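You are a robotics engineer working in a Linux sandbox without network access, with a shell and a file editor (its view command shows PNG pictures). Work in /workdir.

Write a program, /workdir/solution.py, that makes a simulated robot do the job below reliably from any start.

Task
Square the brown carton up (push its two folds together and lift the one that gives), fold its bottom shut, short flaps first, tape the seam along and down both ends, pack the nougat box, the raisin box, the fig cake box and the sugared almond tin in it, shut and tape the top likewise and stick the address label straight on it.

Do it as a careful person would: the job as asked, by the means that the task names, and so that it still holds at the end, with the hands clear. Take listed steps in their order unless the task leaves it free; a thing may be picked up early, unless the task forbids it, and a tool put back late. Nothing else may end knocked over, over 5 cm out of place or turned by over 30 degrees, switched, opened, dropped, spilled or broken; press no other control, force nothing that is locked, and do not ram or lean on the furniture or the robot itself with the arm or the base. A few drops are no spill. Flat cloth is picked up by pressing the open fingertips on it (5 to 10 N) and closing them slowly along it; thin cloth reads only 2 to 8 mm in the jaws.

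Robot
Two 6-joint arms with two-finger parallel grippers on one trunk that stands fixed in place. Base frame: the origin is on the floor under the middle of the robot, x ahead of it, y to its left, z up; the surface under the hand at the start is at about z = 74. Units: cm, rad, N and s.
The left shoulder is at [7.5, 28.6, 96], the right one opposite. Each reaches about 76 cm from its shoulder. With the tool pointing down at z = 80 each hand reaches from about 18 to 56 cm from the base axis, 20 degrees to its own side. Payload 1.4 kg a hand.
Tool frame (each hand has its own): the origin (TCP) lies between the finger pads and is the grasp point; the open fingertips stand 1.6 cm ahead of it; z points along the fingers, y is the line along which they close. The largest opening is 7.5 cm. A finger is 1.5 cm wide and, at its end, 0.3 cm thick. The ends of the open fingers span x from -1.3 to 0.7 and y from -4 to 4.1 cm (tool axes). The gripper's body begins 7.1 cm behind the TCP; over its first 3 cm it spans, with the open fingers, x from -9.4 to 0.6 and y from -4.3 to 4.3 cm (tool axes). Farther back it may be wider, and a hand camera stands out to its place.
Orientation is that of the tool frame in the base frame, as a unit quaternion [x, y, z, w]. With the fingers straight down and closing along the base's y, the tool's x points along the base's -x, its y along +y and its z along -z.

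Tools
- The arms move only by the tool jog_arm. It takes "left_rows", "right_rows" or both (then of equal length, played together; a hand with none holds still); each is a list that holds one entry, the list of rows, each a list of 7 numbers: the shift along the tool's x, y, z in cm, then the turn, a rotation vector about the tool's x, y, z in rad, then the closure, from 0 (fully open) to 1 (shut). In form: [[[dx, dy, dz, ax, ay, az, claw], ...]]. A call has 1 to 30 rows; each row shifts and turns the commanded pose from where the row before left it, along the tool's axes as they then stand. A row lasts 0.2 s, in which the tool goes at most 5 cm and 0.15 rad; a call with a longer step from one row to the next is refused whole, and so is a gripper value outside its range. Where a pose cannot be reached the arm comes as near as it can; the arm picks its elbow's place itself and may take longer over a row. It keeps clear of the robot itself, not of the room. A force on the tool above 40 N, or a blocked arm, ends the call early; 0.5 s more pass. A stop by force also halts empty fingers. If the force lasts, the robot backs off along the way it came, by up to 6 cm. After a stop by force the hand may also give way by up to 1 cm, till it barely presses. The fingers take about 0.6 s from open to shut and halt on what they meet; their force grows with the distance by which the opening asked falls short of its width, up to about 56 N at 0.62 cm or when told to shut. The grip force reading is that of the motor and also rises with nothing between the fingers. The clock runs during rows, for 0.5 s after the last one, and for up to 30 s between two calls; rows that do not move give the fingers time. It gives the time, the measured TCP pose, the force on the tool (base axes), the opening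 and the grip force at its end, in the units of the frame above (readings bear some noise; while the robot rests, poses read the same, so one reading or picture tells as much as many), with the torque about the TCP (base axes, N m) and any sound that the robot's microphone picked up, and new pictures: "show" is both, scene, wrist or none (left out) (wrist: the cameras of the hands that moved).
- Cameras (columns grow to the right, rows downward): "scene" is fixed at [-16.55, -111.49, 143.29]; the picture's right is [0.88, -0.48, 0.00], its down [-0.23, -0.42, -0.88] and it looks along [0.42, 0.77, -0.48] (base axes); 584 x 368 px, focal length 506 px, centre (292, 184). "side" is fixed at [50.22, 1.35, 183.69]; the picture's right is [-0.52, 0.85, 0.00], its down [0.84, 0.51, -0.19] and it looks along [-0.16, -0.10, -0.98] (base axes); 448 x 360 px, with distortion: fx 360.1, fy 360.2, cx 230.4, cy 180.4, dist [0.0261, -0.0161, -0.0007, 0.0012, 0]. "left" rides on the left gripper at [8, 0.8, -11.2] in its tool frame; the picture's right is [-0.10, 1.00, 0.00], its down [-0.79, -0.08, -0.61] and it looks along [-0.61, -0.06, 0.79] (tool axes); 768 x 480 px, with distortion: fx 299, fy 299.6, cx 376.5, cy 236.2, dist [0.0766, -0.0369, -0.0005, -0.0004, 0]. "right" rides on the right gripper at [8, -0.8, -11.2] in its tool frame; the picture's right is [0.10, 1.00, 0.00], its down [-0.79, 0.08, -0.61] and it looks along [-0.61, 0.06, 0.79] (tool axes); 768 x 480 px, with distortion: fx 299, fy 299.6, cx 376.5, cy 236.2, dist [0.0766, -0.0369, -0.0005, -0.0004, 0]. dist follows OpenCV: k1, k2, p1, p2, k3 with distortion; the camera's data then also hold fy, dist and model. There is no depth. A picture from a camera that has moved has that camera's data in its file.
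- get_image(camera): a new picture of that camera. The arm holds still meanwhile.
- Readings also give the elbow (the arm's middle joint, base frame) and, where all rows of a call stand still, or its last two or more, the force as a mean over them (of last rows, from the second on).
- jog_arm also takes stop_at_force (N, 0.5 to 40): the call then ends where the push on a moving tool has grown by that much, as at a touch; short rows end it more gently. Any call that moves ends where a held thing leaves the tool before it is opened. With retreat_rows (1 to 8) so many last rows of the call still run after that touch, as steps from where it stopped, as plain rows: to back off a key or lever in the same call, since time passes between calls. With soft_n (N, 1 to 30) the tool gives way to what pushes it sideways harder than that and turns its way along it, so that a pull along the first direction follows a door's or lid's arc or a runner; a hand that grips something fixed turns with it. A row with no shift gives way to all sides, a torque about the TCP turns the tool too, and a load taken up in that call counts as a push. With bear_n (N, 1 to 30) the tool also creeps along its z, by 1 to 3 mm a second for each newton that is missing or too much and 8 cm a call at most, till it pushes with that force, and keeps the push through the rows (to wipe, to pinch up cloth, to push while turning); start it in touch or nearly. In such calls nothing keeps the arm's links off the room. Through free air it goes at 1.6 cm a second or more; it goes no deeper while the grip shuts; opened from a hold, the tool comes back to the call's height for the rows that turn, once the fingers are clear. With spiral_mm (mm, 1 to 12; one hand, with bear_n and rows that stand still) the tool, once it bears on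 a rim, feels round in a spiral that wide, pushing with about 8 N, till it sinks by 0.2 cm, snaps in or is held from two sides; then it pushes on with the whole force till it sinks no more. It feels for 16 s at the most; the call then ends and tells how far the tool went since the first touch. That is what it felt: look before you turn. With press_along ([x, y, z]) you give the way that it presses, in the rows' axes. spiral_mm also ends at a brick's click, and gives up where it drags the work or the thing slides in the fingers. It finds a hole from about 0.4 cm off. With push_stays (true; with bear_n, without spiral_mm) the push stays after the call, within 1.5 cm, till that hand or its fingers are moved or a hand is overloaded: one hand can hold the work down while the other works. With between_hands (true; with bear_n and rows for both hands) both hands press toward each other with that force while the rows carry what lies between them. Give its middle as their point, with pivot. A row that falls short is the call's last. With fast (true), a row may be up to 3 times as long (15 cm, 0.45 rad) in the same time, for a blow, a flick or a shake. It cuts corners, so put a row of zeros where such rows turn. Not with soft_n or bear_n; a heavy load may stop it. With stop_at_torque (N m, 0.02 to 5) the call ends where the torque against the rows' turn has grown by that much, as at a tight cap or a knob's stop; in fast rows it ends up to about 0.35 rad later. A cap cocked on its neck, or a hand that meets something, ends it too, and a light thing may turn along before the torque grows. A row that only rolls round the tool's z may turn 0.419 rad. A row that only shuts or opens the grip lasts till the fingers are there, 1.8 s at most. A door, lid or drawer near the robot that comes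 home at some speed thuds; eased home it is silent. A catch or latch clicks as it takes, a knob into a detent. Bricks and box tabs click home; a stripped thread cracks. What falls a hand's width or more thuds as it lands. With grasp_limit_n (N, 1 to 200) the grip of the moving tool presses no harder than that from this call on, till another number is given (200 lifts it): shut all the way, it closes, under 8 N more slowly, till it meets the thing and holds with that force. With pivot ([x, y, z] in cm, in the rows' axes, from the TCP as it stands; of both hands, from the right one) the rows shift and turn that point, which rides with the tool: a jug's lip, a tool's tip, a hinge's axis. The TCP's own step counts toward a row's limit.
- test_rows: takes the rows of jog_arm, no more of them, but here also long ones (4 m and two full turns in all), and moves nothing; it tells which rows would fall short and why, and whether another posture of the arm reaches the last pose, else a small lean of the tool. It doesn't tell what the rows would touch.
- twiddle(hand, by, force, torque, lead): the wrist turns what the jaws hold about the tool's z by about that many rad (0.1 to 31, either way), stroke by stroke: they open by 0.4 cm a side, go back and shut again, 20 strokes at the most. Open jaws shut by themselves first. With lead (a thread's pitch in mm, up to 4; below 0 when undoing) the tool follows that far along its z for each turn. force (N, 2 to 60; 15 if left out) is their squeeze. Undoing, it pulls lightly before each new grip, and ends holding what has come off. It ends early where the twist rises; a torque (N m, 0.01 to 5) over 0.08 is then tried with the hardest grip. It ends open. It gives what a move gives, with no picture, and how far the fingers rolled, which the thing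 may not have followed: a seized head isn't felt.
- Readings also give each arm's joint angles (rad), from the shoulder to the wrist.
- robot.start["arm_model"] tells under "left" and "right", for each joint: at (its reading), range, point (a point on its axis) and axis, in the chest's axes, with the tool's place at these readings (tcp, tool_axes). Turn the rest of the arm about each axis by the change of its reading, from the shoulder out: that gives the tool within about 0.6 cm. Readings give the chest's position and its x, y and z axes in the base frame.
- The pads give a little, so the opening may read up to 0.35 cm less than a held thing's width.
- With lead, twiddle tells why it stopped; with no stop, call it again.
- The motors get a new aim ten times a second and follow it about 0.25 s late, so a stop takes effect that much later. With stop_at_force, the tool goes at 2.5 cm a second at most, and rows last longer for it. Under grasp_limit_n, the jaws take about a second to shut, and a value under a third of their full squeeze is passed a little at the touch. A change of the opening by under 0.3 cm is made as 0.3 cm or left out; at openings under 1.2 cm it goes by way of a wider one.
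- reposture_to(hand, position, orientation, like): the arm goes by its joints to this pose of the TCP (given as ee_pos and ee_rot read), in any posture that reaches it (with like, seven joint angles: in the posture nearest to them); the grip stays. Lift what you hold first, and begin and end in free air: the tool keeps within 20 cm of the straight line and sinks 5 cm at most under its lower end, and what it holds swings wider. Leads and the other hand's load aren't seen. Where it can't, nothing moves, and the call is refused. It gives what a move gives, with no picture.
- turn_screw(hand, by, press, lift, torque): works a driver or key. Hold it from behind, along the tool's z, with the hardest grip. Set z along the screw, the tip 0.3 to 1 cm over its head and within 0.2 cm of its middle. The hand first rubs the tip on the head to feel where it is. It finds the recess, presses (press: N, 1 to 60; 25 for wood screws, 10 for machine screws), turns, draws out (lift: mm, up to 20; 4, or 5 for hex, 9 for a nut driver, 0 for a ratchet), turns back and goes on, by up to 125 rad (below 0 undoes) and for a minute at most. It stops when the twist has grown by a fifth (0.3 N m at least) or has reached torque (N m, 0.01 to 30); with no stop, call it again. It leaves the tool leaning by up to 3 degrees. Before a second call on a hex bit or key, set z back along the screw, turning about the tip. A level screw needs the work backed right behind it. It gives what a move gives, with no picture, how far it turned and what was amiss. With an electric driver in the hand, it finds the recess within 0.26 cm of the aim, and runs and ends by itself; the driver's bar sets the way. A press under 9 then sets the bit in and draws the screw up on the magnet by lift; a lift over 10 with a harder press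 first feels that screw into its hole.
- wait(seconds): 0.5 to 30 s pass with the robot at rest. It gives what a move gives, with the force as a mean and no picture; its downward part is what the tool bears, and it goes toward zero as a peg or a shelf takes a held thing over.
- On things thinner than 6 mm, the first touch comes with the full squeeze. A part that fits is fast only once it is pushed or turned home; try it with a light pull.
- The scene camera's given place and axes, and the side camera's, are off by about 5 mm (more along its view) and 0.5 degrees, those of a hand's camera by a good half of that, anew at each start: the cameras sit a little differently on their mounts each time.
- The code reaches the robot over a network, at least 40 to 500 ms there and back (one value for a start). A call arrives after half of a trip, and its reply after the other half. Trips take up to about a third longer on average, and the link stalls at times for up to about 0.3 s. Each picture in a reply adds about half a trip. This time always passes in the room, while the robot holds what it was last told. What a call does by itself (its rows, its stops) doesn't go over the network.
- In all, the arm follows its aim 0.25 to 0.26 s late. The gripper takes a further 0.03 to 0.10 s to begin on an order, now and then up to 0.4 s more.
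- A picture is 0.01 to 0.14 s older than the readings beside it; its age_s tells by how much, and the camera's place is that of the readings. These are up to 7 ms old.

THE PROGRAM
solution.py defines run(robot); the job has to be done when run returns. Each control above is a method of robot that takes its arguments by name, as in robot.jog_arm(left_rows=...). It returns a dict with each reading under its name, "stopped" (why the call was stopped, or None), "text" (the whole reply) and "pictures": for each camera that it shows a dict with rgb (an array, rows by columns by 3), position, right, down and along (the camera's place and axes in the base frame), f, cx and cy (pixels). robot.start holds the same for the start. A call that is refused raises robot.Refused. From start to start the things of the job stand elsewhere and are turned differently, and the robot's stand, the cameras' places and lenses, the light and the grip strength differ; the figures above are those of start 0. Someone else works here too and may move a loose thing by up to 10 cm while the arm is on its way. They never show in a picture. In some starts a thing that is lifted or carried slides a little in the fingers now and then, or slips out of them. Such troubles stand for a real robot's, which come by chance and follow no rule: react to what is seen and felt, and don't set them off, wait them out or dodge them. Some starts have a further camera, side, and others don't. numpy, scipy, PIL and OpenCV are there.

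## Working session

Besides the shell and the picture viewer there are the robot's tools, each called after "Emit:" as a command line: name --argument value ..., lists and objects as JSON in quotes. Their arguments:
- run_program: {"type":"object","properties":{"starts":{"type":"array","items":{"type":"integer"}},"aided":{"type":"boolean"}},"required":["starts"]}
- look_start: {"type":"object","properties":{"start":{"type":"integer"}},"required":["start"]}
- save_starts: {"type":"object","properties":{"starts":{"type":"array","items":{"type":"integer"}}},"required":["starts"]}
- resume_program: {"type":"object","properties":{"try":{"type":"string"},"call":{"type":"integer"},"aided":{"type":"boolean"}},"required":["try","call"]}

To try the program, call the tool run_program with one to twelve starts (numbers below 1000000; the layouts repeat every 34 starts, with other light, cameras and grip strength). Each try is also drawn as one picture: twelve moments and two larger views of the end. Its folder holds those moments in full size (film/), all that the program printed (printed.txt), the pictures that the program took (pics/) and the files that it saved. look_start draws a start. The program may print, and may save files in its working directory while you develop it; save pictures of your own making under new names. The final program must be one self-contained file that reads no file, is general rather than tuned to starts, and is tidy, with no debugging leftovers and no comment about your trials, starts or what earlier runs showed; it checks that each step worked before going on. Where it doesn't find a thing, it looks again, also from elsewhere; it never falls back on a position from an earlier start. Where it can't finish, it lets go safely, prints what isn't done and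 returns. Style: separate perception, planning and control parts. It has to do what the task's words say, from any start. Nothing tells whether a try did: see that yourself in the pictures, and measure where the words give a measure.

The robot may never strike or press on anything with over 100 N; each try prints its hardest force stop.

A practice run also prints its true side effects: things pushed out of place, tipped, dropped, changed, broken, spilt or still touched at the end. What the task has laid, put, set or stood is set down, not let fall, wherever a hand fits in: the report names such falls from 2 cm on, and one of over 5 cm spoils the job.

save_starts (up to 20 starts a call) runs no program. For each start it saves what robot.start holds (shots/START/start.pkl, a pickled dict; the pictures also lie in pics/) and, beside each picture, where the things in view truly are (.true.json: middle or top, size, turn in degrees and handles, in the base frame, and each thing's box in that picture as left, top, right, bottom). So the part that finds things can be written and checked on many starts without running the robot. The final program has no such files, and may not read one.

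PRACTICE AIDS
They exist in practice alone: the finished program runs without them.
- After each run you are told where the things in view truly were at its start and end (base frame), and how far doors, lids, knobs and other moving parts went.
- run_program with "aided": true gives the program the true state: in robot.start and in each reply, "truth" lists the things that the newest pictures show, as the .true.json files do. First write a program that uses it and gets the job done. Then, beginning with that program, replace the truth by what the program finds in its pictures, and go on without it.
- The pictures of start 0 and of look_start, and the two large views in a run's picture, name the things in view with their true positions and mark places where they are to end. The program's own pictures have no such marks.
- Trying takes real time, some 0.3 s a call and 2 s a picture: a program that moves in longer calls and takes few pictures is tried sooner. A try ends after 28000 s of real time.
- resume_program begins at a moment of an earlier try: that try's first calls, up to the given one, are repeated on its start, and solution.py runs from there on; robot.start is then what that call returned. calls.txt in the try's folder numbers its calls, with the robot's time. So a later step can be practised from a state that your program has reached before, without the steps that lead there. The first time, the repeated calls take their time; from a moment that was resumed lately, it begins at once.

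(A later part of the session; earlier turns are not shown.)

```bash
cd /workdir && cat src/j_skills.py
```

```text
# ======================================================================================================================
# Control: the steps of the job
# ======================================================================================================================
class Skill:
    """Steps that share the rig, the eyes and the schedule."""

    def __init__(self, rig, eyes):
        self.rig, self.eyes, self.world = rig, eyes, rig.world
        self.schedule, self.guesses = None, []

    @property
    def flaps(self):
        return self.world.rest('carton')[1:]

    def insist(self, step, *arguments):
        """Takes a step; after trouble, frees the hands, looks again and takes it anew."""
        for tries_left in (3, 2, 1, 0):
            self.guesses = []
            try:
                return step(*arguments)
            except Trouble:
                if not tries_left:
                    raise
            lost = self.back_off()
            self.world.expect('carton', spread=1.5)
            self.eyes.seek('carton', self.guesses)
            for name in lost:
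                self.eyes.seek(name)

    def back_off(self):
        """Frees the hands from whatever they touch; what they carry stays in them. Gives the things that they have lost."""
        rig, world, lost = self.rig, self.world, []
        for hand, arm in rig.arms.items():
            arm.point = TIP
            with contextlib.suppress(Trouble):
                if not self.eyes.resting(hand):
                    rig.lift(0.5, hand)
                    rig.move(**{hand: ()}, rest=4)
                for name, (_, grip) in [item for item in world.held.items() if item[1][0] == hand and arm.gap < 1]:
                    fallen = rig.at(hand) @ grip.inv()
                    world.expect(name, on_table(*fallen.p[:2], fallen.yaw), 2.5, rest=())
                    arm.carry()
                    lost.append(name)
                if arm.weight:
                    rig.move(**{hand: rig.at(hand).shifted(Z * 7)}, speed=6)
                elif not self.eyes.resting(hand):
                    if arm.aim.claw == 1 and arm.gap > 0.12:
                        rig.move(**{hand: max(1 - (arm.gap + 2) / FULL_GAP, 0)}, rest=3)
                    rig.move(**{hand: [rig.at(hand).ahead(-4), rig.at(hand).ahead(-6).shifted(Z * 2)]}, speed=6)
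        return lost

    def fitted(self, plan):
        """The plan, suited to where its thing now is."""
        plan = copy.copy(plan)
        plan.follow(self.world)
        tune(self.world, [plan])
        return plan

    def approach(self, plan, stance, claw):
        """Brings the hands to stance(), which hangs on the plan; looks from there, and corrects both."""
        for _ in range(3):
            goals = stance()
            self.eyes.rest(*(hand for hand in HANDS if hand not in goals))
            order = sorted(goals, key=lambda hand: -self.rig.apart(hand, goals[hand]))
            if len(order) == 2 and self.rig.apart(order[0], goals[order[0]]) < 2:
                self.eyes.rest(order[1])
            for hand in order:
                self.rig.travel(hand, goals[hand], 1 if self.rig.arms[hand].weight else claw[hand] if isinstance(claw, dict) else claw)
            if not self.eyes.see(plan.thing, *goals):
                self.eyes.seek(plan.thing)
            plan.follow(self.world)
            if all(norm(self.rig.goal(hand).p - pose.p) < 2 for hand, pose in stance().items()):
                return self.rig.reach(**stance())
        raise Trouble(f'the {plan.thing} does not keep its place')

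    def pinch(self, force, *hands):
        self.rig.grip(force, *hands)
        check(all(0.1 < self.rig.gap(hand) < 1.0 for hand in hands), 'a flap is not between the fingers')

    def bring(self, plan, hinge):
        """Draws the open carton to the plan's place, unless it stands well for it."""
        rig = self.rig
        if suits(self.world, plan):
            return
        move = best_of(self.world, Bringing.options(plan.place, self.world.place('carton'), hinge))
        hand = move.hand
        self.approach(move, lambda: {hand: (move.start @ move.grip).ahead(-5)}, 0.3)
        rig.reach(**{hand: move.start @ move.grip})
        self.pinch(30, hand)
        self.world.expect('carton', move.place, 1.0)
        rig.reach(**{hand: move.way() + [move.place @ move.grip]}, speed=7)
        rig.move(**{hand: 0.6}, rest=3)
        rig.move(**{hand: (move.place @ move.grip).ahead(-5)})


class Erecting(Skill):
    """From the flat carton to one that stands with its bottom up, and from there, once that is taped, to one with its top up."""

    def slide(self):
        rig, world = self.rig, self.world
        for _ in range(7):
            if suits(world, self.schedule.square):
                return
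            stroke = Sliding(self.schedule.square.place, start=world.place('carton')).stroke(world)
            check(stroke, 'the flat carton cannot be slid')
            self.approach(stroke, lambda: stroke.pressing(0, 4), 1)
            hands, end = list(stroke.points), stroke.shares[-1]
            rig.reach(**stroke.pressing(0, 2))
            rig.move(**stroke.pressing(0, 0.7, stroke.PRESS), speed=3)
            world.expect('carton', stroke.pose(end), 1.5)
            rig.move(**{hand: [stroke.pressing(share, 0.7, stroke.PRESS)[hand] for share in stroke.shares] for hand in hands}, speed=6)
            rig.track(**stroke.pressing(end, 0.7, stroke.PRESS), tries=2)
            rig.lift(5, *hands)
            check(self.eyes.see('carton', *hands), 'the flat carton is not to be seen')

    def square(self):
        plan = self.fitted(self.schedule.square)
        if plan.opened < 7:
            self.world.expect('carton', rest=())
            self.slide()
            plan = self.fitted(plan)
            self.crack(plan)
        if abs(plan.opened - 90) > 8:
            self.raise_wall(plan)
        check(abs(self.world.rest('carton')[0]) < 12, 'the carton does not stay square')

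    def crack(self, plan):
        """Pins the lower side by the rim of a flap, feels for the right fold and raises it a little."""
        rig, ahead = self.rig, lambda distance: plan.fold.R[:, 0] * distance
        self.approach(plan, lambda: dict(left=plan.rim(-9, 2.5), right=plan.edge(-17.2, 2.5)), dict(left=0, right=1))
        rig.move(left=plan.rim(-8.7, 1.3), right=plan.edge(-16.7, 1.3))
        rig.skim('left', ahead(1), 2.2, 0.62)
        pinned = rig.goal('left').shifted(ahead(0.6) - Z * 0.4)
        rig.move(left=[pinned, Push(pinned, ahead(1) - Z * 11, plan.LOWER_TIP)], speed=2, rest=2)
        met = rig.skim('right', plan.fold.R[:, 1], 3.6, 0.3)
        check(met, 'the fold was not felt')
        lift = partial(plan.lift, felt=(plan.fold.inv() @ met @ plan.RIGHT_TIP)[1:], table=plan.CRACK)
        rig.move(right=lift(0), speed=2.5)
        rig.move(right=[lift(angle) for angle in (5, 12, 25, 32)], speed=4, rest=12)
        rig.move(right=[lift(12, 0), plan.under(13)], speed=6)
        rig.move(left=[pinned.shifted(Z * 0.6), pinned.shifted(ahead(-2.8) + Z), pinned.shifted(ahead(-2.8) + Z * 5)], speed=6)
        self.world.expect('carton', spread=0.8, rest=[77])
        self.world.belief.loosen('carton', (0, 0, 0, 5))

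    def raise_wall(self, plan):
        """Pins the lower side, and bends the walls well past square till they stay square."""
        rig, world = self.rig, self.world
        self.approach(plan, lambda: dict(left=plan.pin(-9, 1.6), right=plan.under(plan.opened)), 1)
        check(plan.opened > 6, 'the flat carton has not opened')
        pinned, first = plan.pin(-5.9, 0.6), max(min(plan.opened, 87) - 9, 5)
        rig.move(left=[plan.pin(-6.3, 1.4), pinned, Push(pinned, Z * -9, plan.LEFT_TIP)], speed=3, rest=2)
        rig.move(right=[plan.lift(angle) for angle in (first, 13, 25, 45, 65, 87) if angle >= first], speed=7)
        self.guesses = [(plan.place, 1.0, lying_carton, [shear]) for shear in (5, 20, 40, 60, 80)]
        for attempt in range(4):
            rig.move(right=[plan.lift(angle) for angle in np.linspace(87, 138, 4)], rest=10)
            rig.move(right=[plan.lift(angle, 0) for angle in (125, 105, 87, 68)], rest=2)
            if attempt:
                check(self.eyes.see('carton', *HANDS, guesses=self.guesses), 'the carton is not to be seen')
                if not 6 < world.rest('carton')[0] < 25:
                    break
        rig.move(left=[pinned.shifted(Z * 0.6), pinned.ahead(-3).shifted(Z * 0.6), pinned.ahead(-7).shifted(Z)], speed=5)

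    def upend(self):
        self.roll_up(self.schedule.upend, BOTTOM_UP)

    def right(self):
        self.roll_up(self.schedule.right, TOP_UP)

    def roll_up(self, plan, hinge):
        """Rolls the lying carton onto its far end by its side flaps, taking a new grip half way."""
        rig, world = self.rig, self.world
        if len(world.rest('carton')) == 5:
            return
        plan = self.fitted(plan)
        self.approach(plan, lambda: plan.rolled(0, False, 0, 3.6), 0.55)
        standing = plan.place, 1.2, partial(standing_carton, hinge), np.zeros(5)
        self.guesses = [(world.place('carton'), 1.5, world.shapes['carton'], world.rest('carton')), standing]
        rig.reach(**plan.rolled(0, False), speed=5)
        self.pinch(10, *HANDS)
        rig.both([plan.rolled(turn, False, 0.8) for turn in range(10, 50, 10)] + [plan.rolled(50, False, 0.3)])
        for hand in HANDS:
            rig.move(**{hand: 0.6}, rest=2)
            rig.reach(**{hand: plan.rolled(50, True, 0.3)[hand]}, speed=8)
            self.pinch(10, hand)
        rig.both([plan.rolled(turn, True, 1.0) for turn in range(60, 91, 10)] + [plan.rolled(90, True)], rest=2)
        world.expect('carton', *standing)
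        rig.move(0.6, 0.6, rest=3)
        rig.both([plan.rolled(90, True, 0, 5)], speed=6)
        check(self.eyes.see('carton', *HANDS), 'the carton does not stand')

    def topple(self):
        """Lifts the upturned carton by its near end, so that it swings round, and lays it on its far wall."""
        rig, world, force = self.rig, self.world, 6.0
        if world.shapes['carton'] is toppled_carton:
            return
        plan = self.fitted(self.schedule.topple)
        self.approach(plan, lambda: plan.taking(0.8, 0, 5), 0)
        lying = plan.place, 1.5, toppled_carton, ()
        self.guesses = [(plan.start, 1.5, world.shapes['carton'], world.rest('carton')), lying]
        rig.reach(**plan.taking(1.0))
        rig.move(**plan.taking(), speed=4)
        rig.move(**plan.taking(0, force), speed=3)
        rig.both([plan.lifting(share, force) for share in np.linspace(0.1, 1, 10)], speed=6, rest=6)
        rig.both([plan.lowering(ahead, z, 0, force) for ahead, z in ((5.5, 1.7), (2.5, 1.0), (0, 0))], speed=3)
        world.expect('carton', *lying)
        rig.move(**plan.lowering(0, 0, 0.6), speed=3)
        rig.both([plan.lowering(0, 0, 1.2, 0, 2), plan.lowering(0, 0, 1, 0, 6)])
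        check(self.eyes.see('carton', *HANDS), 'the carton does not lie on its end wall')


class Closing(Skill):
    """Shuts the upper flaps, short ones first, and tapes the seam."""

    def crease(self, hinge, flap):
        """Bends a short flap in a pinch, so that its crease is no longer stiff."""
        rig = self.rig
        self.bring(self.schedule.tuck[hinge], hinge)
        plan = self.fitted(self.schedule.tuck[hinge])
        self.approach(plan, lambda: dict(left=plan.short_pinch(flap, 0, 5.8)), 0.4)
        if self.flaps[flap] > 18:
            return
        rig.reach(left=plan.short_pinch(flap, 0), speed=8)
        self.pinch(45, 'left')
        self.world.expect('carton', spread=0.8)
        self.world.bent({flap: 28})
        rig.move(left=[plan.short_pinch(flap, angle) for angle in (13, 25, 40, 52)], rest=12)
        rig.move(left=plan.short_pinch(flap, 28))
        rig.move(left=0.6, rest=2)
        rig.move(left=[plan.short_pinch(flap, 28, 3), plan.short_pinch(flap, 20, 7)])

    def fold(self, plan, pair, force, angles, rests):
        """Pushes two facing flaps in at once; they spring back to about the rests (flap: angle)."""
        rig = self.rig
        self.approach(plan, lambda: pair(22, 0, 4.5, 1), 0.3)
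        rig.move(**pair(22), speed=4)
        self.world.expect('carton', spread=0.8)
        self.world.bent(rests)
        for angle in angles:
            check(rig.track(**pair(angle, force), within=0.7) < 2.5, 'the flaps do not give')
        rig.wait(2.5)

    def fold_shorts(self, hinge):
        plan = self.fitted(self.schedule.tuck[hinge])
        self.fold(plan, plan.shorts, 3.1, (38, 55, 75, 98, 122 if hinge == BOTTOM_UP else 110), {0: 74, 2: 74})
        self.rig.both([plan.shorts(75), plan.shorts(45, 0, 0, 2), plan.shorts(0, 0, 4, 2)])
        check(self.eyes.see('carton', *HANDS) and min(self.flaps[::2]) > 50, 'the short flaps are not down')

    def take_long(self, plan, flap, place):
        """Pinches a long flap's end, and by it carries the carton to the place."""
        rig, lead = self.rig, 6 * (flap == 3)
        self.approach(plan, lambda: dict(right=plan.long_pinch(flap, 0, lead).ahead(-6.5)), 0.45)
        rig.reach(right=plan.long_pinch(flap, 0, lead), speed=8)
        rig.move(right=(plan.long_pinch(flap, 3, 2), 1), rest=5, grasp_limit_n=45)
        check(0.1 < rig.gap('right') < 1.0, 'a long flap is not between the fingers')
        shares = np.linspace(0, 1, 3 + int(plan.place.gap(place)[1] / 0.25))
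        way = [plan.at(plan.place.toward(place, share).shifted(Z * 0.3)).long_pinch(flap, 3) for share in shares]
        self.world.expect('carton', place, 0.8)
        rig.reach(right=way + [plan.at(place).long_pinch(flap, 3)], speed=8)
        plan.place = place

    def bend_long(self, plan, flap, *angles):
        for angle in angles:
            self.rig.track(right=Push(plan.long_pinch(flap, angle, 2), -Z), tries=1)

    def leave_long(self, plan, flap):
        rig, sprung = self.rig, plan.long_pinch(flap, 44)
        rig.wait(3)
        rig.move(right=sprung, speed=6)
        rig.move(right=0.65, rest=2)
        rig.move(right=[sprung.ahead(-3.6), sprung.ahead(-4.6).shifted(Z * 1.5)])
        self.world.expect('carton', spread=0.8)
        self.world.bent({flap: 39, 0: 88, 2: 88}, 7)
        check(self.eyes.see('carton', 'right') and self.flaps[flap] > 22, 'a long flap has not stayed in')

    def tuck(self, hinge):
        """Bends the near long flap in while the left fingers hold both short flaps down."""
        rig, plan = self.rig, copy.copy(self.schedule.tuck[hinge])
        plan.follow(self.world)
        self.take_long(plan, 1, self.schedule.tuck[hinge].place)
        rig.travel('left', plan.hold(2.5, 14, 5, 15), 1)
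        rig.reach(left=[plan.hold(2.5, 5, 5, 8), plan.hold(3, -6, 4.5)], speed=8)
        rig.move(left=Push(plan.hold(3.2, -6, -1.2), Z * -2.5), speed=5)
        self.bend_long(plan, 1, 20, 38)
        rig.move(left=[plan.hold(3.2, -6, 2), plan.hold(3, 5, 3, 8), plan.hold(3, 16, 4, 15)])
        self.bend_long(plan, 1, 54, 70)
        self.leave_long(plan, 1)

    def turn_and_bend(self, hinge):
        """Swings the carton lengthwise by its far long flap, and bends that in."""
        plan = copy.copy(self.schedule.seal[hinge])
        plan.follow(self.world)
        self.take_long(plan, 3, self.schedule.seal[hinge].place)
        self.bend_long(plan, 3, 25, 50, 70)
        self.leave_long(plan, 3)

    def fold_longs(self, hinge):
        plan = self.fitted(self.schedule.seal[hinge])
        self.fold(plan, plan.longs, 4.8, (45, 60, 75, 84), {1: 52, 3: 52})
        self.rig.both([plan.longs(70), plan.longs(45, 0, 0, 1), plan.longs(30, 0, 3, 2)])
        check(self.eyes.see('carton', *HANDS) and min(self.flaps[1::2]) > 36, 'the long flaps are not down')


class Handling(Skill):
    """Takes things up, and sets them down."""

    def take(self, plan, force, width, weight, balls):
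        rig, hand = self.rig, plan.hand
        self.world.expect(plan.thing)
        self.approach(plan, lambda: {hand: plan.hover}, 0)
        rig.reach(**{hand: plan.pose.shifted(Z * 2).ahead(-0.7)})
        rig.reach(**{hand: plan.pose}, speed=4)
        rig.grip(force, hand)
        check(abs(rig.gap(hand) - width) < 0.7, f'the {plan.thing} is not between the fingers')
        rig.arms[hand].carry(weight, plan.grip.inv() @ (Z * 2.5), balls)
        self.world.take(plan.thing, hand, plan.grip)
        rig.move(**{hand: plan.pose.shifted(Z * 8)})

    def lower(self, hand, way):
        """Lowers what the hand carries along the way, and stops holding its weight."""
        rig = self.rig
        for pose in way[:-1]:
            rig.move(**{hand: pose}, speed=7)
            check(norm(rig.arms[hand].error) < 2.0, 'something is in the way')
            rig.settle(hand, within=0.3, tries=1)
        rig.move(**{hand: way[-1]}, speed=3)
        rig.arms[hand].carry()
        rig.move(**{hand: ()})

    def set_down(self, plan):
        rig, hand = self.rig, plan.hand
        pose = plan.place @ self.world.place(plan.thing).inv()
        rig.travel(hand, pose.shifted(Z * 7))
        self.lower(hand, [pose.shifted(Z * z) for z in (2, 0.1)])
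        self.world.expect(plan.thing, plan.place, rest=())
        rig.move(**{hand: 0}, rest=3)
        rig.move(**{hand: [pose.shifted(Z * 2).ahead(-0.7), pose.shifted(Z * 3).ahead(-4)]})


class Filling(Handling):
    """Moves the goods out of the way, and later into the carton."""

    def take_goods(self, plan):
        self.take(plan, 16, GOODS[plan.thing][0][1], 1.2, goods_load(plan.thing, plan.grip))

    def any_grip(self, name):
        grips = [goods_grip(name, cos_sin(tilt)[1] + along, tilt) for along in (0, -1.5, 1.5)[:1 if name == TIN else 3]
                 for tilt in (0, 15, -15, 30, 45, 60)]
        return best_of(self.world, Fetching.options(self.world, name, grips))

    def park(self, name):
        world = self.world
        if name not in world.held:
            self.take_goods(self.any_grip(name))
        self.set_down(self.schedule.parking(world, name))

    def clear(self):
        """Parks the goods that are misplaced, those first that are easiest to take."""
        waiting = set(GOODS)
        while names := [name for name in sorted(waiting) if self.schedule.misplaced(self.world, name)]:
            name = min(names, key=lambda name: self.any_grip(name).lack)
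            self.insist(self.park, name)
            waiting.remove(name)

    def pack(self, name):
        rig, world, plan = self.rig, self.world, copy.copy(self.schedule.pack)
        if name not in world.held:
            self.bring(plan, TOP_UP)
            if self.schedule.packing_grip(world, name).lack > 3:
                self.park(name)
            self.take_goods(self.schedule.packing_grip(world, name))
        plan.follow(world)
        world.expect('carton', spread=0.4)
        self.approach(plan, lambda: dict(left=plan.way(name)[0] @ plan.grip(name)), 1)
        way = [foot @ plan.grip(name) for foot in plan.way(name)]
        self.lower('left', way[1:])
        world.remove(name)
        rig.move(left=1 - (GOODS[name][0][1] + 0.9) / FULL_GAP, rest=3)
        rig.move(left=way[-2::-1])


class Taping(Handling):
    """Rolls the tape up the far wall, along the seam and down the near wall, while the left hand holds the carton."""
    home = None

    def roll(self, plan, *way, tries=1):
        """Leads the roller along the way; gives how far it is left from the end."""
        arm = self.rig.arms['right']
        arm.point = plan.grip.inv().p
        if way[1:]:
            self.rig.move(right=[plan.roller(*at) for at in way[:-1]], speed=4)
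        error = self.rig.track(tries, 0.4, 4, right=plan.roller(*way[-1]))
        arm.point = TIP
        return error

    def tape(self, hinge):
        rig, world, plan = self.rig, self.world, self.fitted(self.schedule.seal[hinge])
        if 'gun' not in world.held:
            fetch = Fetching(world.place('gun'), thing='gun', hand='right', grip=GUN_ROLLER @ plan.grip)
            self.take(fetch, 200, HANDLE_WIDTH, 4.0, plan.gun_load())
            self.home = self.home or fetch
        world.expect('carton', spread=0.4)
        self.approach(plan, lambda: dict(left=plan.weigh(7), right=plan.roller(plan.END + 1.8, 3, 36)), 0.2)
        for z, force in ((3.6, 1), (2, 7), (0.2, 12)):
            error = rig.track(2, left=plan.weigh(z, force))
        check(error < 1.5, 'the long flaps do not lie flat')
        rig.heard = ''
        self.lay_far_leg(plan)
        self.lay_seam(plan)
        self.lay_near_leg(plan.pushed)
        world.expect('carton', spread=1.0)
        views = self.eyes.see('carton', 'left')
        check(views and min(self.flaps[1::2]) > 75, 'the tape does not hold the flaps')

    def lay_far_leg(self, plan):
        end, r, leg = plan.END, plan.ROLLER, plan.LEG
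        self.roll(plan, (end + 1.8, 1, 30), (end + 1.8, -leg, 21), tries=2)
        self.roll(plan, (end + 0.9, -leg, 19), tries=2)
        self.roll(plan, (end, -leg, 19, -3.5))
        self.roll(plan, (end, -3, 22, -3.5), (end, 0, 30, -3))
        self.roll(plan, (end - 0.2 * r, 0.8 * r, 34, -2), (end - r - 0.3, r + 0.2, 33), tries=2)

    def lay_seam(self, plan):
        end, r = plan.END, plan.ROLLER
        for at in ((end - r - 1.5, r, 33, 0, 4), (5, r, 30, 0, 6), (0.5, r, 26, 0, 6)):
            self.roll(plan, at)
        self.rig.move(left=[plan.weigh(1), plan.weigh(3, 0, 1.5), plan.weigh(4, 0, 2.5, 12)])
        for at in ((-6, r, 40, 0, 6), (r + 0.5 - end, r, 44, 0, 6)):
            self.roll(plan, at)
        self.roll(plan, (0.3 * r - end, 0.7 * r, 45, 0, 2), (-end - 0.3, 0, 46, 0, 1), (-end - 0.2, -1.7, 46, 0, 1), tries=3)
        self.roll(plan, (-end, -1.8, 46, 2, 1), (2.5 - end, -2.4, 51, 3, 1))

    def lay_near_leg(self, plan):
        """Pushes the carton on, to where the gun has room at its near wall, rolls down that and cuts the tape."""
        rig, world, end, leg = self.rig, self.world, plan.END, plan.LEG - 0.2
        self.roll(plan, (-end, -2.4, 55, 3, 1))
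        world.expect('carton', plan.place, 1.2, rest=(0, 90, 88, 90, 88))
        rig.travel('left', plan.side_hold(4), 1)
        if self.eyes.see('carton', 'left'):
            plan.follow(world)
        rig.reach(left=plan.side_hold(2.5))
        rig.move(left=plan.side_hold(0.2, 12), speed=4)
        for at in ((-end, -2.4, 55, 4, 1), (0.6 - end, -3.6, 55, 4, 1), (0.9 - end, -leg, 55, 4, 1), (0.8 - end, -leg, 43, 3), (0.8 - end, -leg, 36, 3)):
            self.roll(plan, at)
        self.roll(plan, (-end - 3.8, -leg, 35), (-end - 3.8, 2, 35))
        rig.move(left=[plan.side_hold(1), plan.side_hold(3).ahead(-10)])

    def put_back(self):
        if 'gun' in self.world.held:
            self.set_down(self.home)


class Sticking(Skill):
    """Takes the label off its feeder and sticks it on the lid."""

    def peel(self):
        rig, world = self.rig, self.world
        plan = self.fitted(Peeling())
        world.expect('feeder')
        self.approach(plan, lambda: dict(left=plan.pinch(5.5, 1)), 0.6)
        rig.reach(left=plan.pinch(2.6, 0.2), speed=5)
        rig.reach(left=plan.pinch(), speed=4)
        rig.grip(40, 'left')
        rig.move(left=plan.way(), speed=4)
        patch = np.array([(x, y, FEEDER_HEIGHT + 0.05) for x in np.arange(-1, 4.5) for y in np.arange(-2.5, 3)])
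        check((world.colour(self.eyes.views('left'), 'white', plan.place @ patch) or 0) < 0.3, 'the label is still on the feeder')
        rig.arms['left'].carry(0.02, TIP, np.array([(0, 0, 4, 4.0), (0, 0, 8, 4.0)]))

    def stick(self):
        rig, world = self.rig, self.world
        plan = self.fitted(Labelling())
        world.expect('carton', spread=0.4)
        self.approach(plan, lambda: dict(left=plan.lay(-2.6, 9), right=plan.sweep(4, 4, 0, 9)), 1)
        rig.reach(left=[plan.lay(x, z) for x, z in ((-2.6, 6.2), (-3.5, 4), (-4.1, 2), (-4.3, 0.9))], speed=3)
        rig.reach(right=[plan.sweep(3.5, 2.5), plan.sweep(3.5, 0.8)])
        rig.move(right=[plan.sweep(3.5, 0), plan.sweep(3.5, 0, 5)], speed=3, rest=2)
        rig.move(right=plan.sweep(1, 0, 5), speed=3)
        rig.arms['left'].carry()
        rig.move(left=(plan.lay(-4.3, 1.3), 0.85), rest=4)
        rig.move(left=[plan.lay(-7.4, 1.3), plan.lay(-9.9, 3.5)], speed=3)
        self.eyes.rest('left')
        rig.move(right=plan.sweep(-5, 0, 5), speed=3)
        rig.lift(6, 'right')
        spot = plan.place @ plan.SPOT
        world.put('label', partial(label_blocks, spot.p[2] - TABLE + 0.1), (*spot.p[:2], spot.yaw), (1.5, 1.0, 4.0))
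        views = self.eyes.views(*HANDS)
        check(world.update(views, 'label') and world.update(views, 'carton'), 'the label is not on the lid')
        check(abs(wrap(world.place('label').yaw - world.place('carton').yaw)) < 8, 'the label is askew')
```

```bash
cd /workdir && cat src/h_rig.py src/i_eyes.py src/k_job.py
```

```text
# ======================================================================================================================
# Control: the arms and the cameras
# ======================================================================================================================
class Trouble(Exception):
    """A step has not gone as it should."""


def check(condition, trouble):
    if not condition:
        raise Trouble(trouble)


class Aim:
    """What an arm is asked for in one row: a reading, the joints' lead for its push, and the closure."""

    def __init__(self, pose, lead, claw):
        self.pose, self.lead, self.claw = pose, lead, claw
        self.command, self.drift, self.trim = pose, np.zeros(6), np.zeros(3)


class Arm:
    """One arm's readings, and the commands that bring its soft, rubbing joints where they are wanted."""

    def __init__(self, hand):
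        self.hand, self.aim, self.point = hand, None, TIP
        self.weight, self.weight_at, self.load = 0.0, TIP, np.zeros((0, 4))

    def read(self, reply):
        self.at = Pose(reply[self.hand + '_ee_pos'], Rotation.from_quat(reply[self.hand + '_ee_rot']).as_matrix())
        self.force, self.gap = np.array(reply[self.hand + '_contact_force'], float), reply[self.hand + '_finger_gap']
        if self.aim is None:
            self.aim = Aim(self.at, np.zeros(6), float(np.clip(1 - self.gap / FULL_GAP, 0, 1)))

    def carry(self, weight=0.0, at=TIP, balls=np.zeros((0, 4))):
        self.weight, self.weight_at, self.load = weight, at, balls

    def forget(self):
        """The robot has set its command to where the tool is."""
        self.aim = Aim(self.at, np.zeros(6), self.aim.claw)

    @property
    def error(self):
        """From the fingertips, or the point that works, to where it should be."""
        return self.aim.pose @ self.point - self.at @ self.point

    def command(self, aims):
        """Works out each aim's command, which leads the joints by their friction, the load and the push."""
        last, q_last = self.aim, solve_arm(self.hand, self.aim.pose)[0]
        for aim_ in aims:
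            q = solve_arm(self.hand, aim_.pose)[0]
            aim_.drift = np.clip(last.drift + (q - q_last) / 0.004, -1, 1)
            aim_.trim = last.trim * math.exp(-norm(aim_.pose.p - last.pose.p) / 15)
            friction = vec(0.004, 0.006 + 0.0002 * norm((aim_.pose.p - ARM_BASE[self.hand])[:2]), 0.009, 0.007, 0.008, 0.006)
            lead = friction * aim_.drift + aim_.lead + strain(self.hand, Push(aim_.pose, Z * self.weight, self.weight_at))
            aim_.command = (tool_pose(self.hand, q + lead) @ tool_pose(self.hand, q).inv() @ aim_.pose).shifted(aim_.trim)
            last, q_last = aim_, q
        return aims


class Rig:
    """Both arms and the cameras. Poses are the true ones; the world knows how they read."""

    def __init__(self, robot, world):
        self.robot, self.world, self.heard = robot, world, ''
        self.arms = {hand: Arm(hand) for hand in HANDS}
        self.take(robot.start)
        pictures = robot.start['pictures']
        self.fixed_cameras = [name for name in pictures if name not in HANDS]
        self.mounts = {hand: View(hand, pictures[hand]).pose.inv() @ self.arms[hand].at for hand in HANDS}

    def take(self, reply):
        if 'left_ee_pos' in reply:
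            for arm in self.arms.values():
                arm.read(reply)
        self.heard += str(reply.get('heard') or '')
        return reply

    def call(self, name, **arguments):
        try:
            return self.take(getattr(self.robot, name)(**arguments))
        except self.robot.Refused as refusal:
            raise Trouble(f'the robot refused a call ({refusal})') from None

    def wait(self, seconds):
        self.call('wait', seconds=seconds)

    def view(self, name, picture=None):
        """A new picture of that camera, or a given one, made ready for fitting."""
        view = View(name, picture or self.call('get_image', camera=name)['pictures'][name])
        view.arms = [block for hand in HANDS for block in arm_blocks(hand, self.at(hand), self.arms[hand].gap)]
        if name in HANDS:
            view.tool = view.pose @ self.mounts[name]
            seen_from = view.tool @ self.at(name).inv()
            view.arms = [block.moved(seen_from) for block in view.arms]
        self.world.balance(view)
        return view

    def at(self, hand):
        return self.world.tool(hand, self.arms[hand].at)

    def goal(self, hand):
        return self.world.tool(hand, self.arms[hand].aim.pose)

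    def gap(self, hand):
        return self.arms[hand].gap

    def move(self, left=None, right=None, speed=8.0, rest=1, **options):
        """Follows waypoints: each a pose or push, a closure, or a pair of both. Then rests for some rows."""
        ways = {hand: way if isinstance(way, list) else [way] for hand, way in zip(HANDS, (left, right)) if way is not None}
        tracks = {hand: [self.arms[hand].aim] for hand in ways}
        for i in range(max(map(len, ways.values()))):
            ends = {hand: self.next_aim(hand, tracks[hand][-1], way[i] if i < len(way) else ()) for hand, way in ways.items()}
            count = math.ceil(max(self.rows_between(tracks[hand][-1], end, speed) for hand, end in ends.items()))
            for hand, end in ends.items():
                start = tracks[hand][-1]
                tracks[hand] += [Aim(start.pose.toward(end.pose, t), start.lead + (end.lead - start.lead) * t, end.claw)
                                 for t in np.linspace(0, 1, count + 1)[1:]]
        self.play({hand: track[1:] for hand, track in tracks.items()}, rest, options)

    def both(self, stances, **how):
        self.move([stance['left'] for stance in stances], [stance['right'] for stance in stances], **how)

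    def next_aim(self, hand, last, waypoint):
        pose, lead, claw = last.pose, last.lead, last.claw
        for part in waypoint if isinstance(waypoint, tuple) else (waypoint,):
            if isinstance(part, Pose):
                pose, lead = self.world.reading(hand, part), strain(hand, part)
            else:
                claw = float(part)
        return Aim(pose, lead, claw)

    @staticmethod
    def rows_between(start, end, speed):
        distance, angle = start.pose.gap(end.pose)
        return max(1, 5 * distance / speed - 1e-6, angle / 0.1, abs(end.lead - start.lead).max() / 0.02)

    def play(self, tracks, rest, options):
        """Sends the aims as rows, both hands' together, in calls of 30 at most."""
        tracks = {hand: self.arms[hand].command(track + [copy.copy(track[-1]) for _ in range(rest)]) for hand, track in tracks.items()}
        steps, last = [], {hand: self.arms[hand].aim for hand in tracks}
        for aims in (dict(zip(tracks, row)) for row in zip(*tracks.values())):
            count = math.ceil(max(1, *(np.max(last[hand].command.gap(aims[hand].command) / vec(4.9, 0.148)) for hand in aims)))
            for t in np.linspace(0, 1, count + 1)[1:]:
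                steps.append({hand: copy.copy(aims[hand]) for hand in aims})
                for hand in aims:
                    steps[-1][hand].command = last[hand].command.toward(aims[hand].command, t)
            last = aims
        for part in np.array_split(steps, math.ceil(len(steps) / 30)):
            self.jog(part, options)

    def jog(self, steps, options):
        rows = {}
        for hand in steps[0]:
            aims = [self.arms[hand].aim] + [step[hand] for step in steps]
            changes = [(a.command.inv() @ b.command, b.claw) for a, b in zip(aims, aims[1:])]
            rows[hand + '_rows'] = [[[*map(float, d.p), *map(float, rotvec(d.R)), claw] for d, claw in changes]]
        reply = self.call('jog_arm', **rows, **options)
        for hand, aim_ in steps[-1].items():
            self.arms[hand].aim = aim_
        short = {hand: norm(self.arms[hand].error) for hand in steps[0] if hand + ' hand out of reach' in reply['text']}
        for hand in HANDS if reply['stopped'] else short:
            self.arms[hand].forget()
        check(not reply['stopped'], reply['stopped'])
        check(max(short.values(), default=0) < 2.5, 'a hand fell short of its goal')

    def grip(self, force, *hands):
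        """Shuts the jaws."""
        self.move(**dict.fromkeys(hands, 1), rest=6, grasp_limit_n=force)

    def settle(self, *hands, within=0.15, tries=2):
        """In free air: trims the commands till the tools stand at their goals."""
        for _ in range(tries):
            off = [hand for hand in hands if within < norm(self.arms[hand].error) < 2.2]
            for hand in off:
                self.arms[hand].aim.trim = self.arms[hand].aim.trim + self.arms[hand].error
            if off:
                self.move(**dict.fromkeys(off, ()))

    def reach(self, speed=6.0, **ways):
        """Moves through free air and settles."""
        self.move(**ways, speed=speed)
        self.settle(*ways)

    def track(self, tries=3, within=0.5, speed=6.0, **goals):
        """In touch: goes to the goals and leans the commands on till the tools are there; gives the error left."""
        for _ in range(tries):
            self.move(**goals, speed=speed)
            error = max(norm(self.arms[hand].error) for hand in goals)
            for hand in goals:
                self.arms[hand].aim.trim = self.arms[hand].aim.trim + 0.8 * self.arms[hand].error
            if error < within:
                break
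        return error

    def lift(self, height, *hands):
        """Stops pushing, where the tools have got to, and raises them."""
        for hand in hands:
            self.arms[hand].aim.trim = np.zeros(3)
        self.move(**{hand: [self.at(hand).shifted(Z * z) for z in (0.4, height)] for hand in hands})

    def room(self, hand, gap=None, save=()):
        """The arm's room, with its jaws that far open, among the things, save the named ones, and beside the other arm."""
        balls = lambda arm, opening=None: np.r_[hand_balls(arm.gap if opening is None or arm.weight else opening), arm.load]
        idle = Room(self.world, other(hand), balls(self.arms[other(hand)]))
        centres, radii = idle.balls(solve_arm(other(hand), self.arms[other(hand)].at)[0])
        return Room(self.world, hand, balls(self.arms[hand], gap), self.world.blocks(*save), (centres[0], radii))

    def apart(self, hand, goal):
        """The room between the arms if this one went to the goal."""
        reads = {side: self.world.reading(hand, goal) if side == hand else self.arms[side].at for side in HANDS}
        return arms_apart(*(solve_arm(side, read)[0] for side, read in reads.items()))[0]

    def travel(self, hand, goal, claw=None, save=()):
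        """Goes to the goal by a way that keeps clear of everything."""
        arm = self.arms[hand]
        claw = arm.aim.claw if claw is None else claw
        room = self.room(hand, FULL_GAP * (1 - claw), save)
        read = self.world.reading(hand, goal)
        start, (end, stretch) = solve_arm(hand, arm.aim.pose)[0], solve_arm(hand, read)
        check(min(stretch, *(end - JOINT_LOW), *(JOINT_HIGH - end)) > 0, f'the {hand} hand cannot reach its place')
        path = next(filter(None, (room.route(start, end, spare) for spare in (5, 3, 1.5, 0.6))), None)
        check(path, f'there is no way for the {hand} hand')
        self.play({hand: [Aim(pose, np.zeros(6), claw) for pose in room.paced(path)]}, 1, {})

    def feel(self, hand, way, reach):
        """Creeps along a line till something holds the tool back, and gives the pose on the line at which it does."""
        arm, start, idle = self.arms[hand], self.goal(hand), self.arms[hand].force
        for gone in np.arange(0.25, reach, 0.25):
            if arm.error @ way < 0.36:
                arm.aim.trim = arm.aim.trim + 0.7 * (arm.error - way * (arm.error @ way))
            self.move(**{hand: start.shifted(way * gone)}, speed=2.5)
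            if arm.error @ way > 0.6 or (idle - arm.force) @ way > 3.5:
                return self.goal(hand).shifted(-way * (arm.error @ way))
        raise Trouble(f'the {hand} hand felt nothing')

    def skim(self, hand, way, reach, hover):
        """Touches the table, then creeps along just over it; gives the pose at which an edge stops it, or None."""
        arm = self.arms[hand]
        self.settle(hand)
        idle, gone = arm.force, 0.0
        start = self.feel(hand, -Z, 3.0).shifted(Z * hover)
        self.move(**{hand: [start.shifted(Z * 0.8), start.shifted(Z * 0.15)]}, speed=4)
        for _ in range(math.ceil(reach / 0.3) + 6):
            load, error = arm.force - idle, start.shifted(way * gone) @ TIP - self.at(hand) @ TIP
            if load[2] > 4 and error[2] > 0.12:
                arm.aim.trim = arm.aim.trim + Z * 0.3
            elif gone > 0.5 and (error @ way > 0.7 or -load @ way > 3.5):
                return start.shifted(way * (gone - error @ way))
            else:
                arm.aim.trim = arm.aim.trim + Z * 0.7 * (error[2] if gone else error[2] + 0.1)
                gone += 0.3
            if gone > reach:
                break
            self.move(**{hand: start.shifted(way * gone)}, speed=2.5)
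        return None


def look_pose(hand, x, y, z, yaw, tilt, roll):
    """A pose of the left hand from which it looks over the table, or the like one of the right hand."""
    side = 1 if hand == 'left' else -1
    return tip_at((x, side * (y + 4) - 4, z), down(side * yaw, tilt) @ rot(Z, side * roll))


class Eyes:
    """Takes pictures, from the places that it takes, and brings the world up to date with them."""
    REST = (28, 30, 101, -15, 18, 0)
    ROUNDS = ([(36, 28, 97, 0, 8, 0), (38, 24, 95, -20, 20, 70), (47, 14, 95, -22, 42, 0), (40, 18, 96, -10, 15, -70), REST],
              [(46, 36, 99, 5, 30, 0), (44, 8, 99, -25, 25, -40), (32, 14, 97, -20, 2, 30), REST])

    def __init__(self, rig, world):
        self.rig, self.world = rig, world

    def rest(self, *hands):
        for hand in hands:
            if not self.resting(hand):
                self.rig.travel(hand, look_pose(hand, *self.REST))

    def resting(self, hand):
        return norm(self.rig.goal(hand).p - look_pose(hand, *self.REST).p) < 2

    def views(self, *hands):
        return [self.rig.view(name) for name in (*hands, *self.rig.fixed_cameras)]

    def see(self, name, *hands, guesses=()):
        """Looks at a thing with these hands' cameras and the fixed ones; gives the views, or None if it does not show."""
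        world, views = self.world, self.views(*hands)
        if world.update(views, name, guesses):
            return views
        shape, numbers = world.shapes[name], world.belief[name]
        if shape is LOOKS[name][0] and len(numbers) == 3:
            if world.find(views, name):
                return views
            world.put(name, shape, numbers, np.full(3, 2.0))
        return None

    def seek(self, name, guesses=()):
        """Looks for a thing from one place after another, with the hands that are empty."""
        hands = [hand for hand in HANDS if not self.rig.arms[hand].weight]
        for look in (self.REST, *self.ROUNDS[0][:-1], *self.ROUNDS[1][:-1]):
            for hand in hands:
                with contextlib.suppress(Trouble):
                    self.rig.travel(hand, look_pose(hand, *look[:2], max(look[2], 101), *look[3:]), 0)
            if self.see(name, *hands, guesses=guesses):
                return
        raise Trouble(f'the {name} is not to be seen')

    def survey(self):
        """Finds all the things, and on the way learns how far the hands are from their readings."""
        rig, world = self.rig, self.world
        first = [rig.view(name, picture) for name, picture in rig.robot.start['pictures'].items()]
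        for name in ('carton', 'table', 'poster'):
            world.find(first, name)
        for looks in self.ROUNDS:
            views = {hand: [] for hand in HANDS}
            for look in looks:
                for hand in HANDS[::-1]:
                    rig.travel(hand, look_pose(hand, *look), 0)
                    views[hand].append(rig.view(hand))
                if world.shapes:
                    world.learn(world.fit([views[hand][-1] for hand in HANDS], list(world.shapes)))
            fixed = self.views()
            for name in (name for name in LOOKS if name not in world.shapes):
                world.find(views['left' if name in ('table', 'feeder', *GOODS) else 'right'] + fixed, name)
            if len(world.shapes) == len(LOOKS):
                world.floor = TABLE
                return
        raise Trouble('not found: ' + ', '.join(name for name in LOOKS if name not in world.shapes))


# ======================================================================================================================
# The job
# ======================================================================================================================
class Job:
    def __init__(self, robot):
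        self.world = World()
        self.rig = Rig(robot, self.world)
        self.eyes = Eyes(self.rig, self.world)
        self.erecting, self.closing, self.filling, self.taping, self.sticking = self.skills = [
            skill(self.rig, self.eyes) for skill in (Erecting, Closing, Filling, Taping, Sticking)]

    def prepare(self):
        self.eyes.survey()
        schedule = Schedule(self.world)
        for skill in self.skills:
            skill.schedule = schedule

    def steps(self):
        """What is to be done, in words and as calls."""
        erecting, closing, filling, taping, sticking = self.skills
        step = lambda words, action, *arguments: (words, partial(action.__self__.insist, action, *arguments))
        shutting = lambda end, hinge: [
            step(f'crease one short {end} flap', closing.crease, hinge, 2),
            step(f'crease the other short {end} flap', closing.crease, hinge, 0),
            step(f'fold the short {end} flaps', closing.fold_shorts, hinge),
            step(f'bend one long {end} flap in', closing.tuck, hinge),
            step(f'bend the other long {end} flap in', closing.turn_and_bend, hinge),
            step(f'fold the long {end} flaps', closing.fold_longs, hinge),
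            step(f'tape the {end}', taping.tape, hinge),
            step('put the tape gun back', taping.put_back)]
        return [('find the things', self.prepare), ('clear the work area', filling.clear),
                step('square the carton up', erecting.square), step('stand it bottom up', erecting.upend),
                *shutting('bottom', BOTTOM_UP),
                step('lay it on its end', erecting.topple), step('stand it top up', erecting.right),
                *(step(f'pack the {name}', filling.pack, name) for name in Packing.SLOTS),
                *shutting('top', TOP_UP),
                step('take the label', sticking.peel), ('stick the label on', sticking.stick),
                ('clear the hands', partial(self.eyes.rest, *HANDS))]

    def let_go(self):
        """Sets down what the hands carry, and takes them out of the way."""
        self.taping.back_off()
        actions = [self.taping.put_back] + [partial(self.filling.park, name) for name in GOODS if name in self.world.held]
        for action in actions + [partial(self.eyes.rest, hand) for hand in HANDS]:
            with contextlib.suppress(Trouble):
                action()


def run(robot):
    job = Job(robot)
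    steps = job.steps()
    for done, (_, action) in enumerate(steps):
        try:
            action()
        except Trouble as trouble:
            job.let_go()
            print(f'Stopped: {trouble}. Not done: ' + '; '.join(words for words, _ in steps[done:-1]) + '.')
            return
    print('Done.')
```

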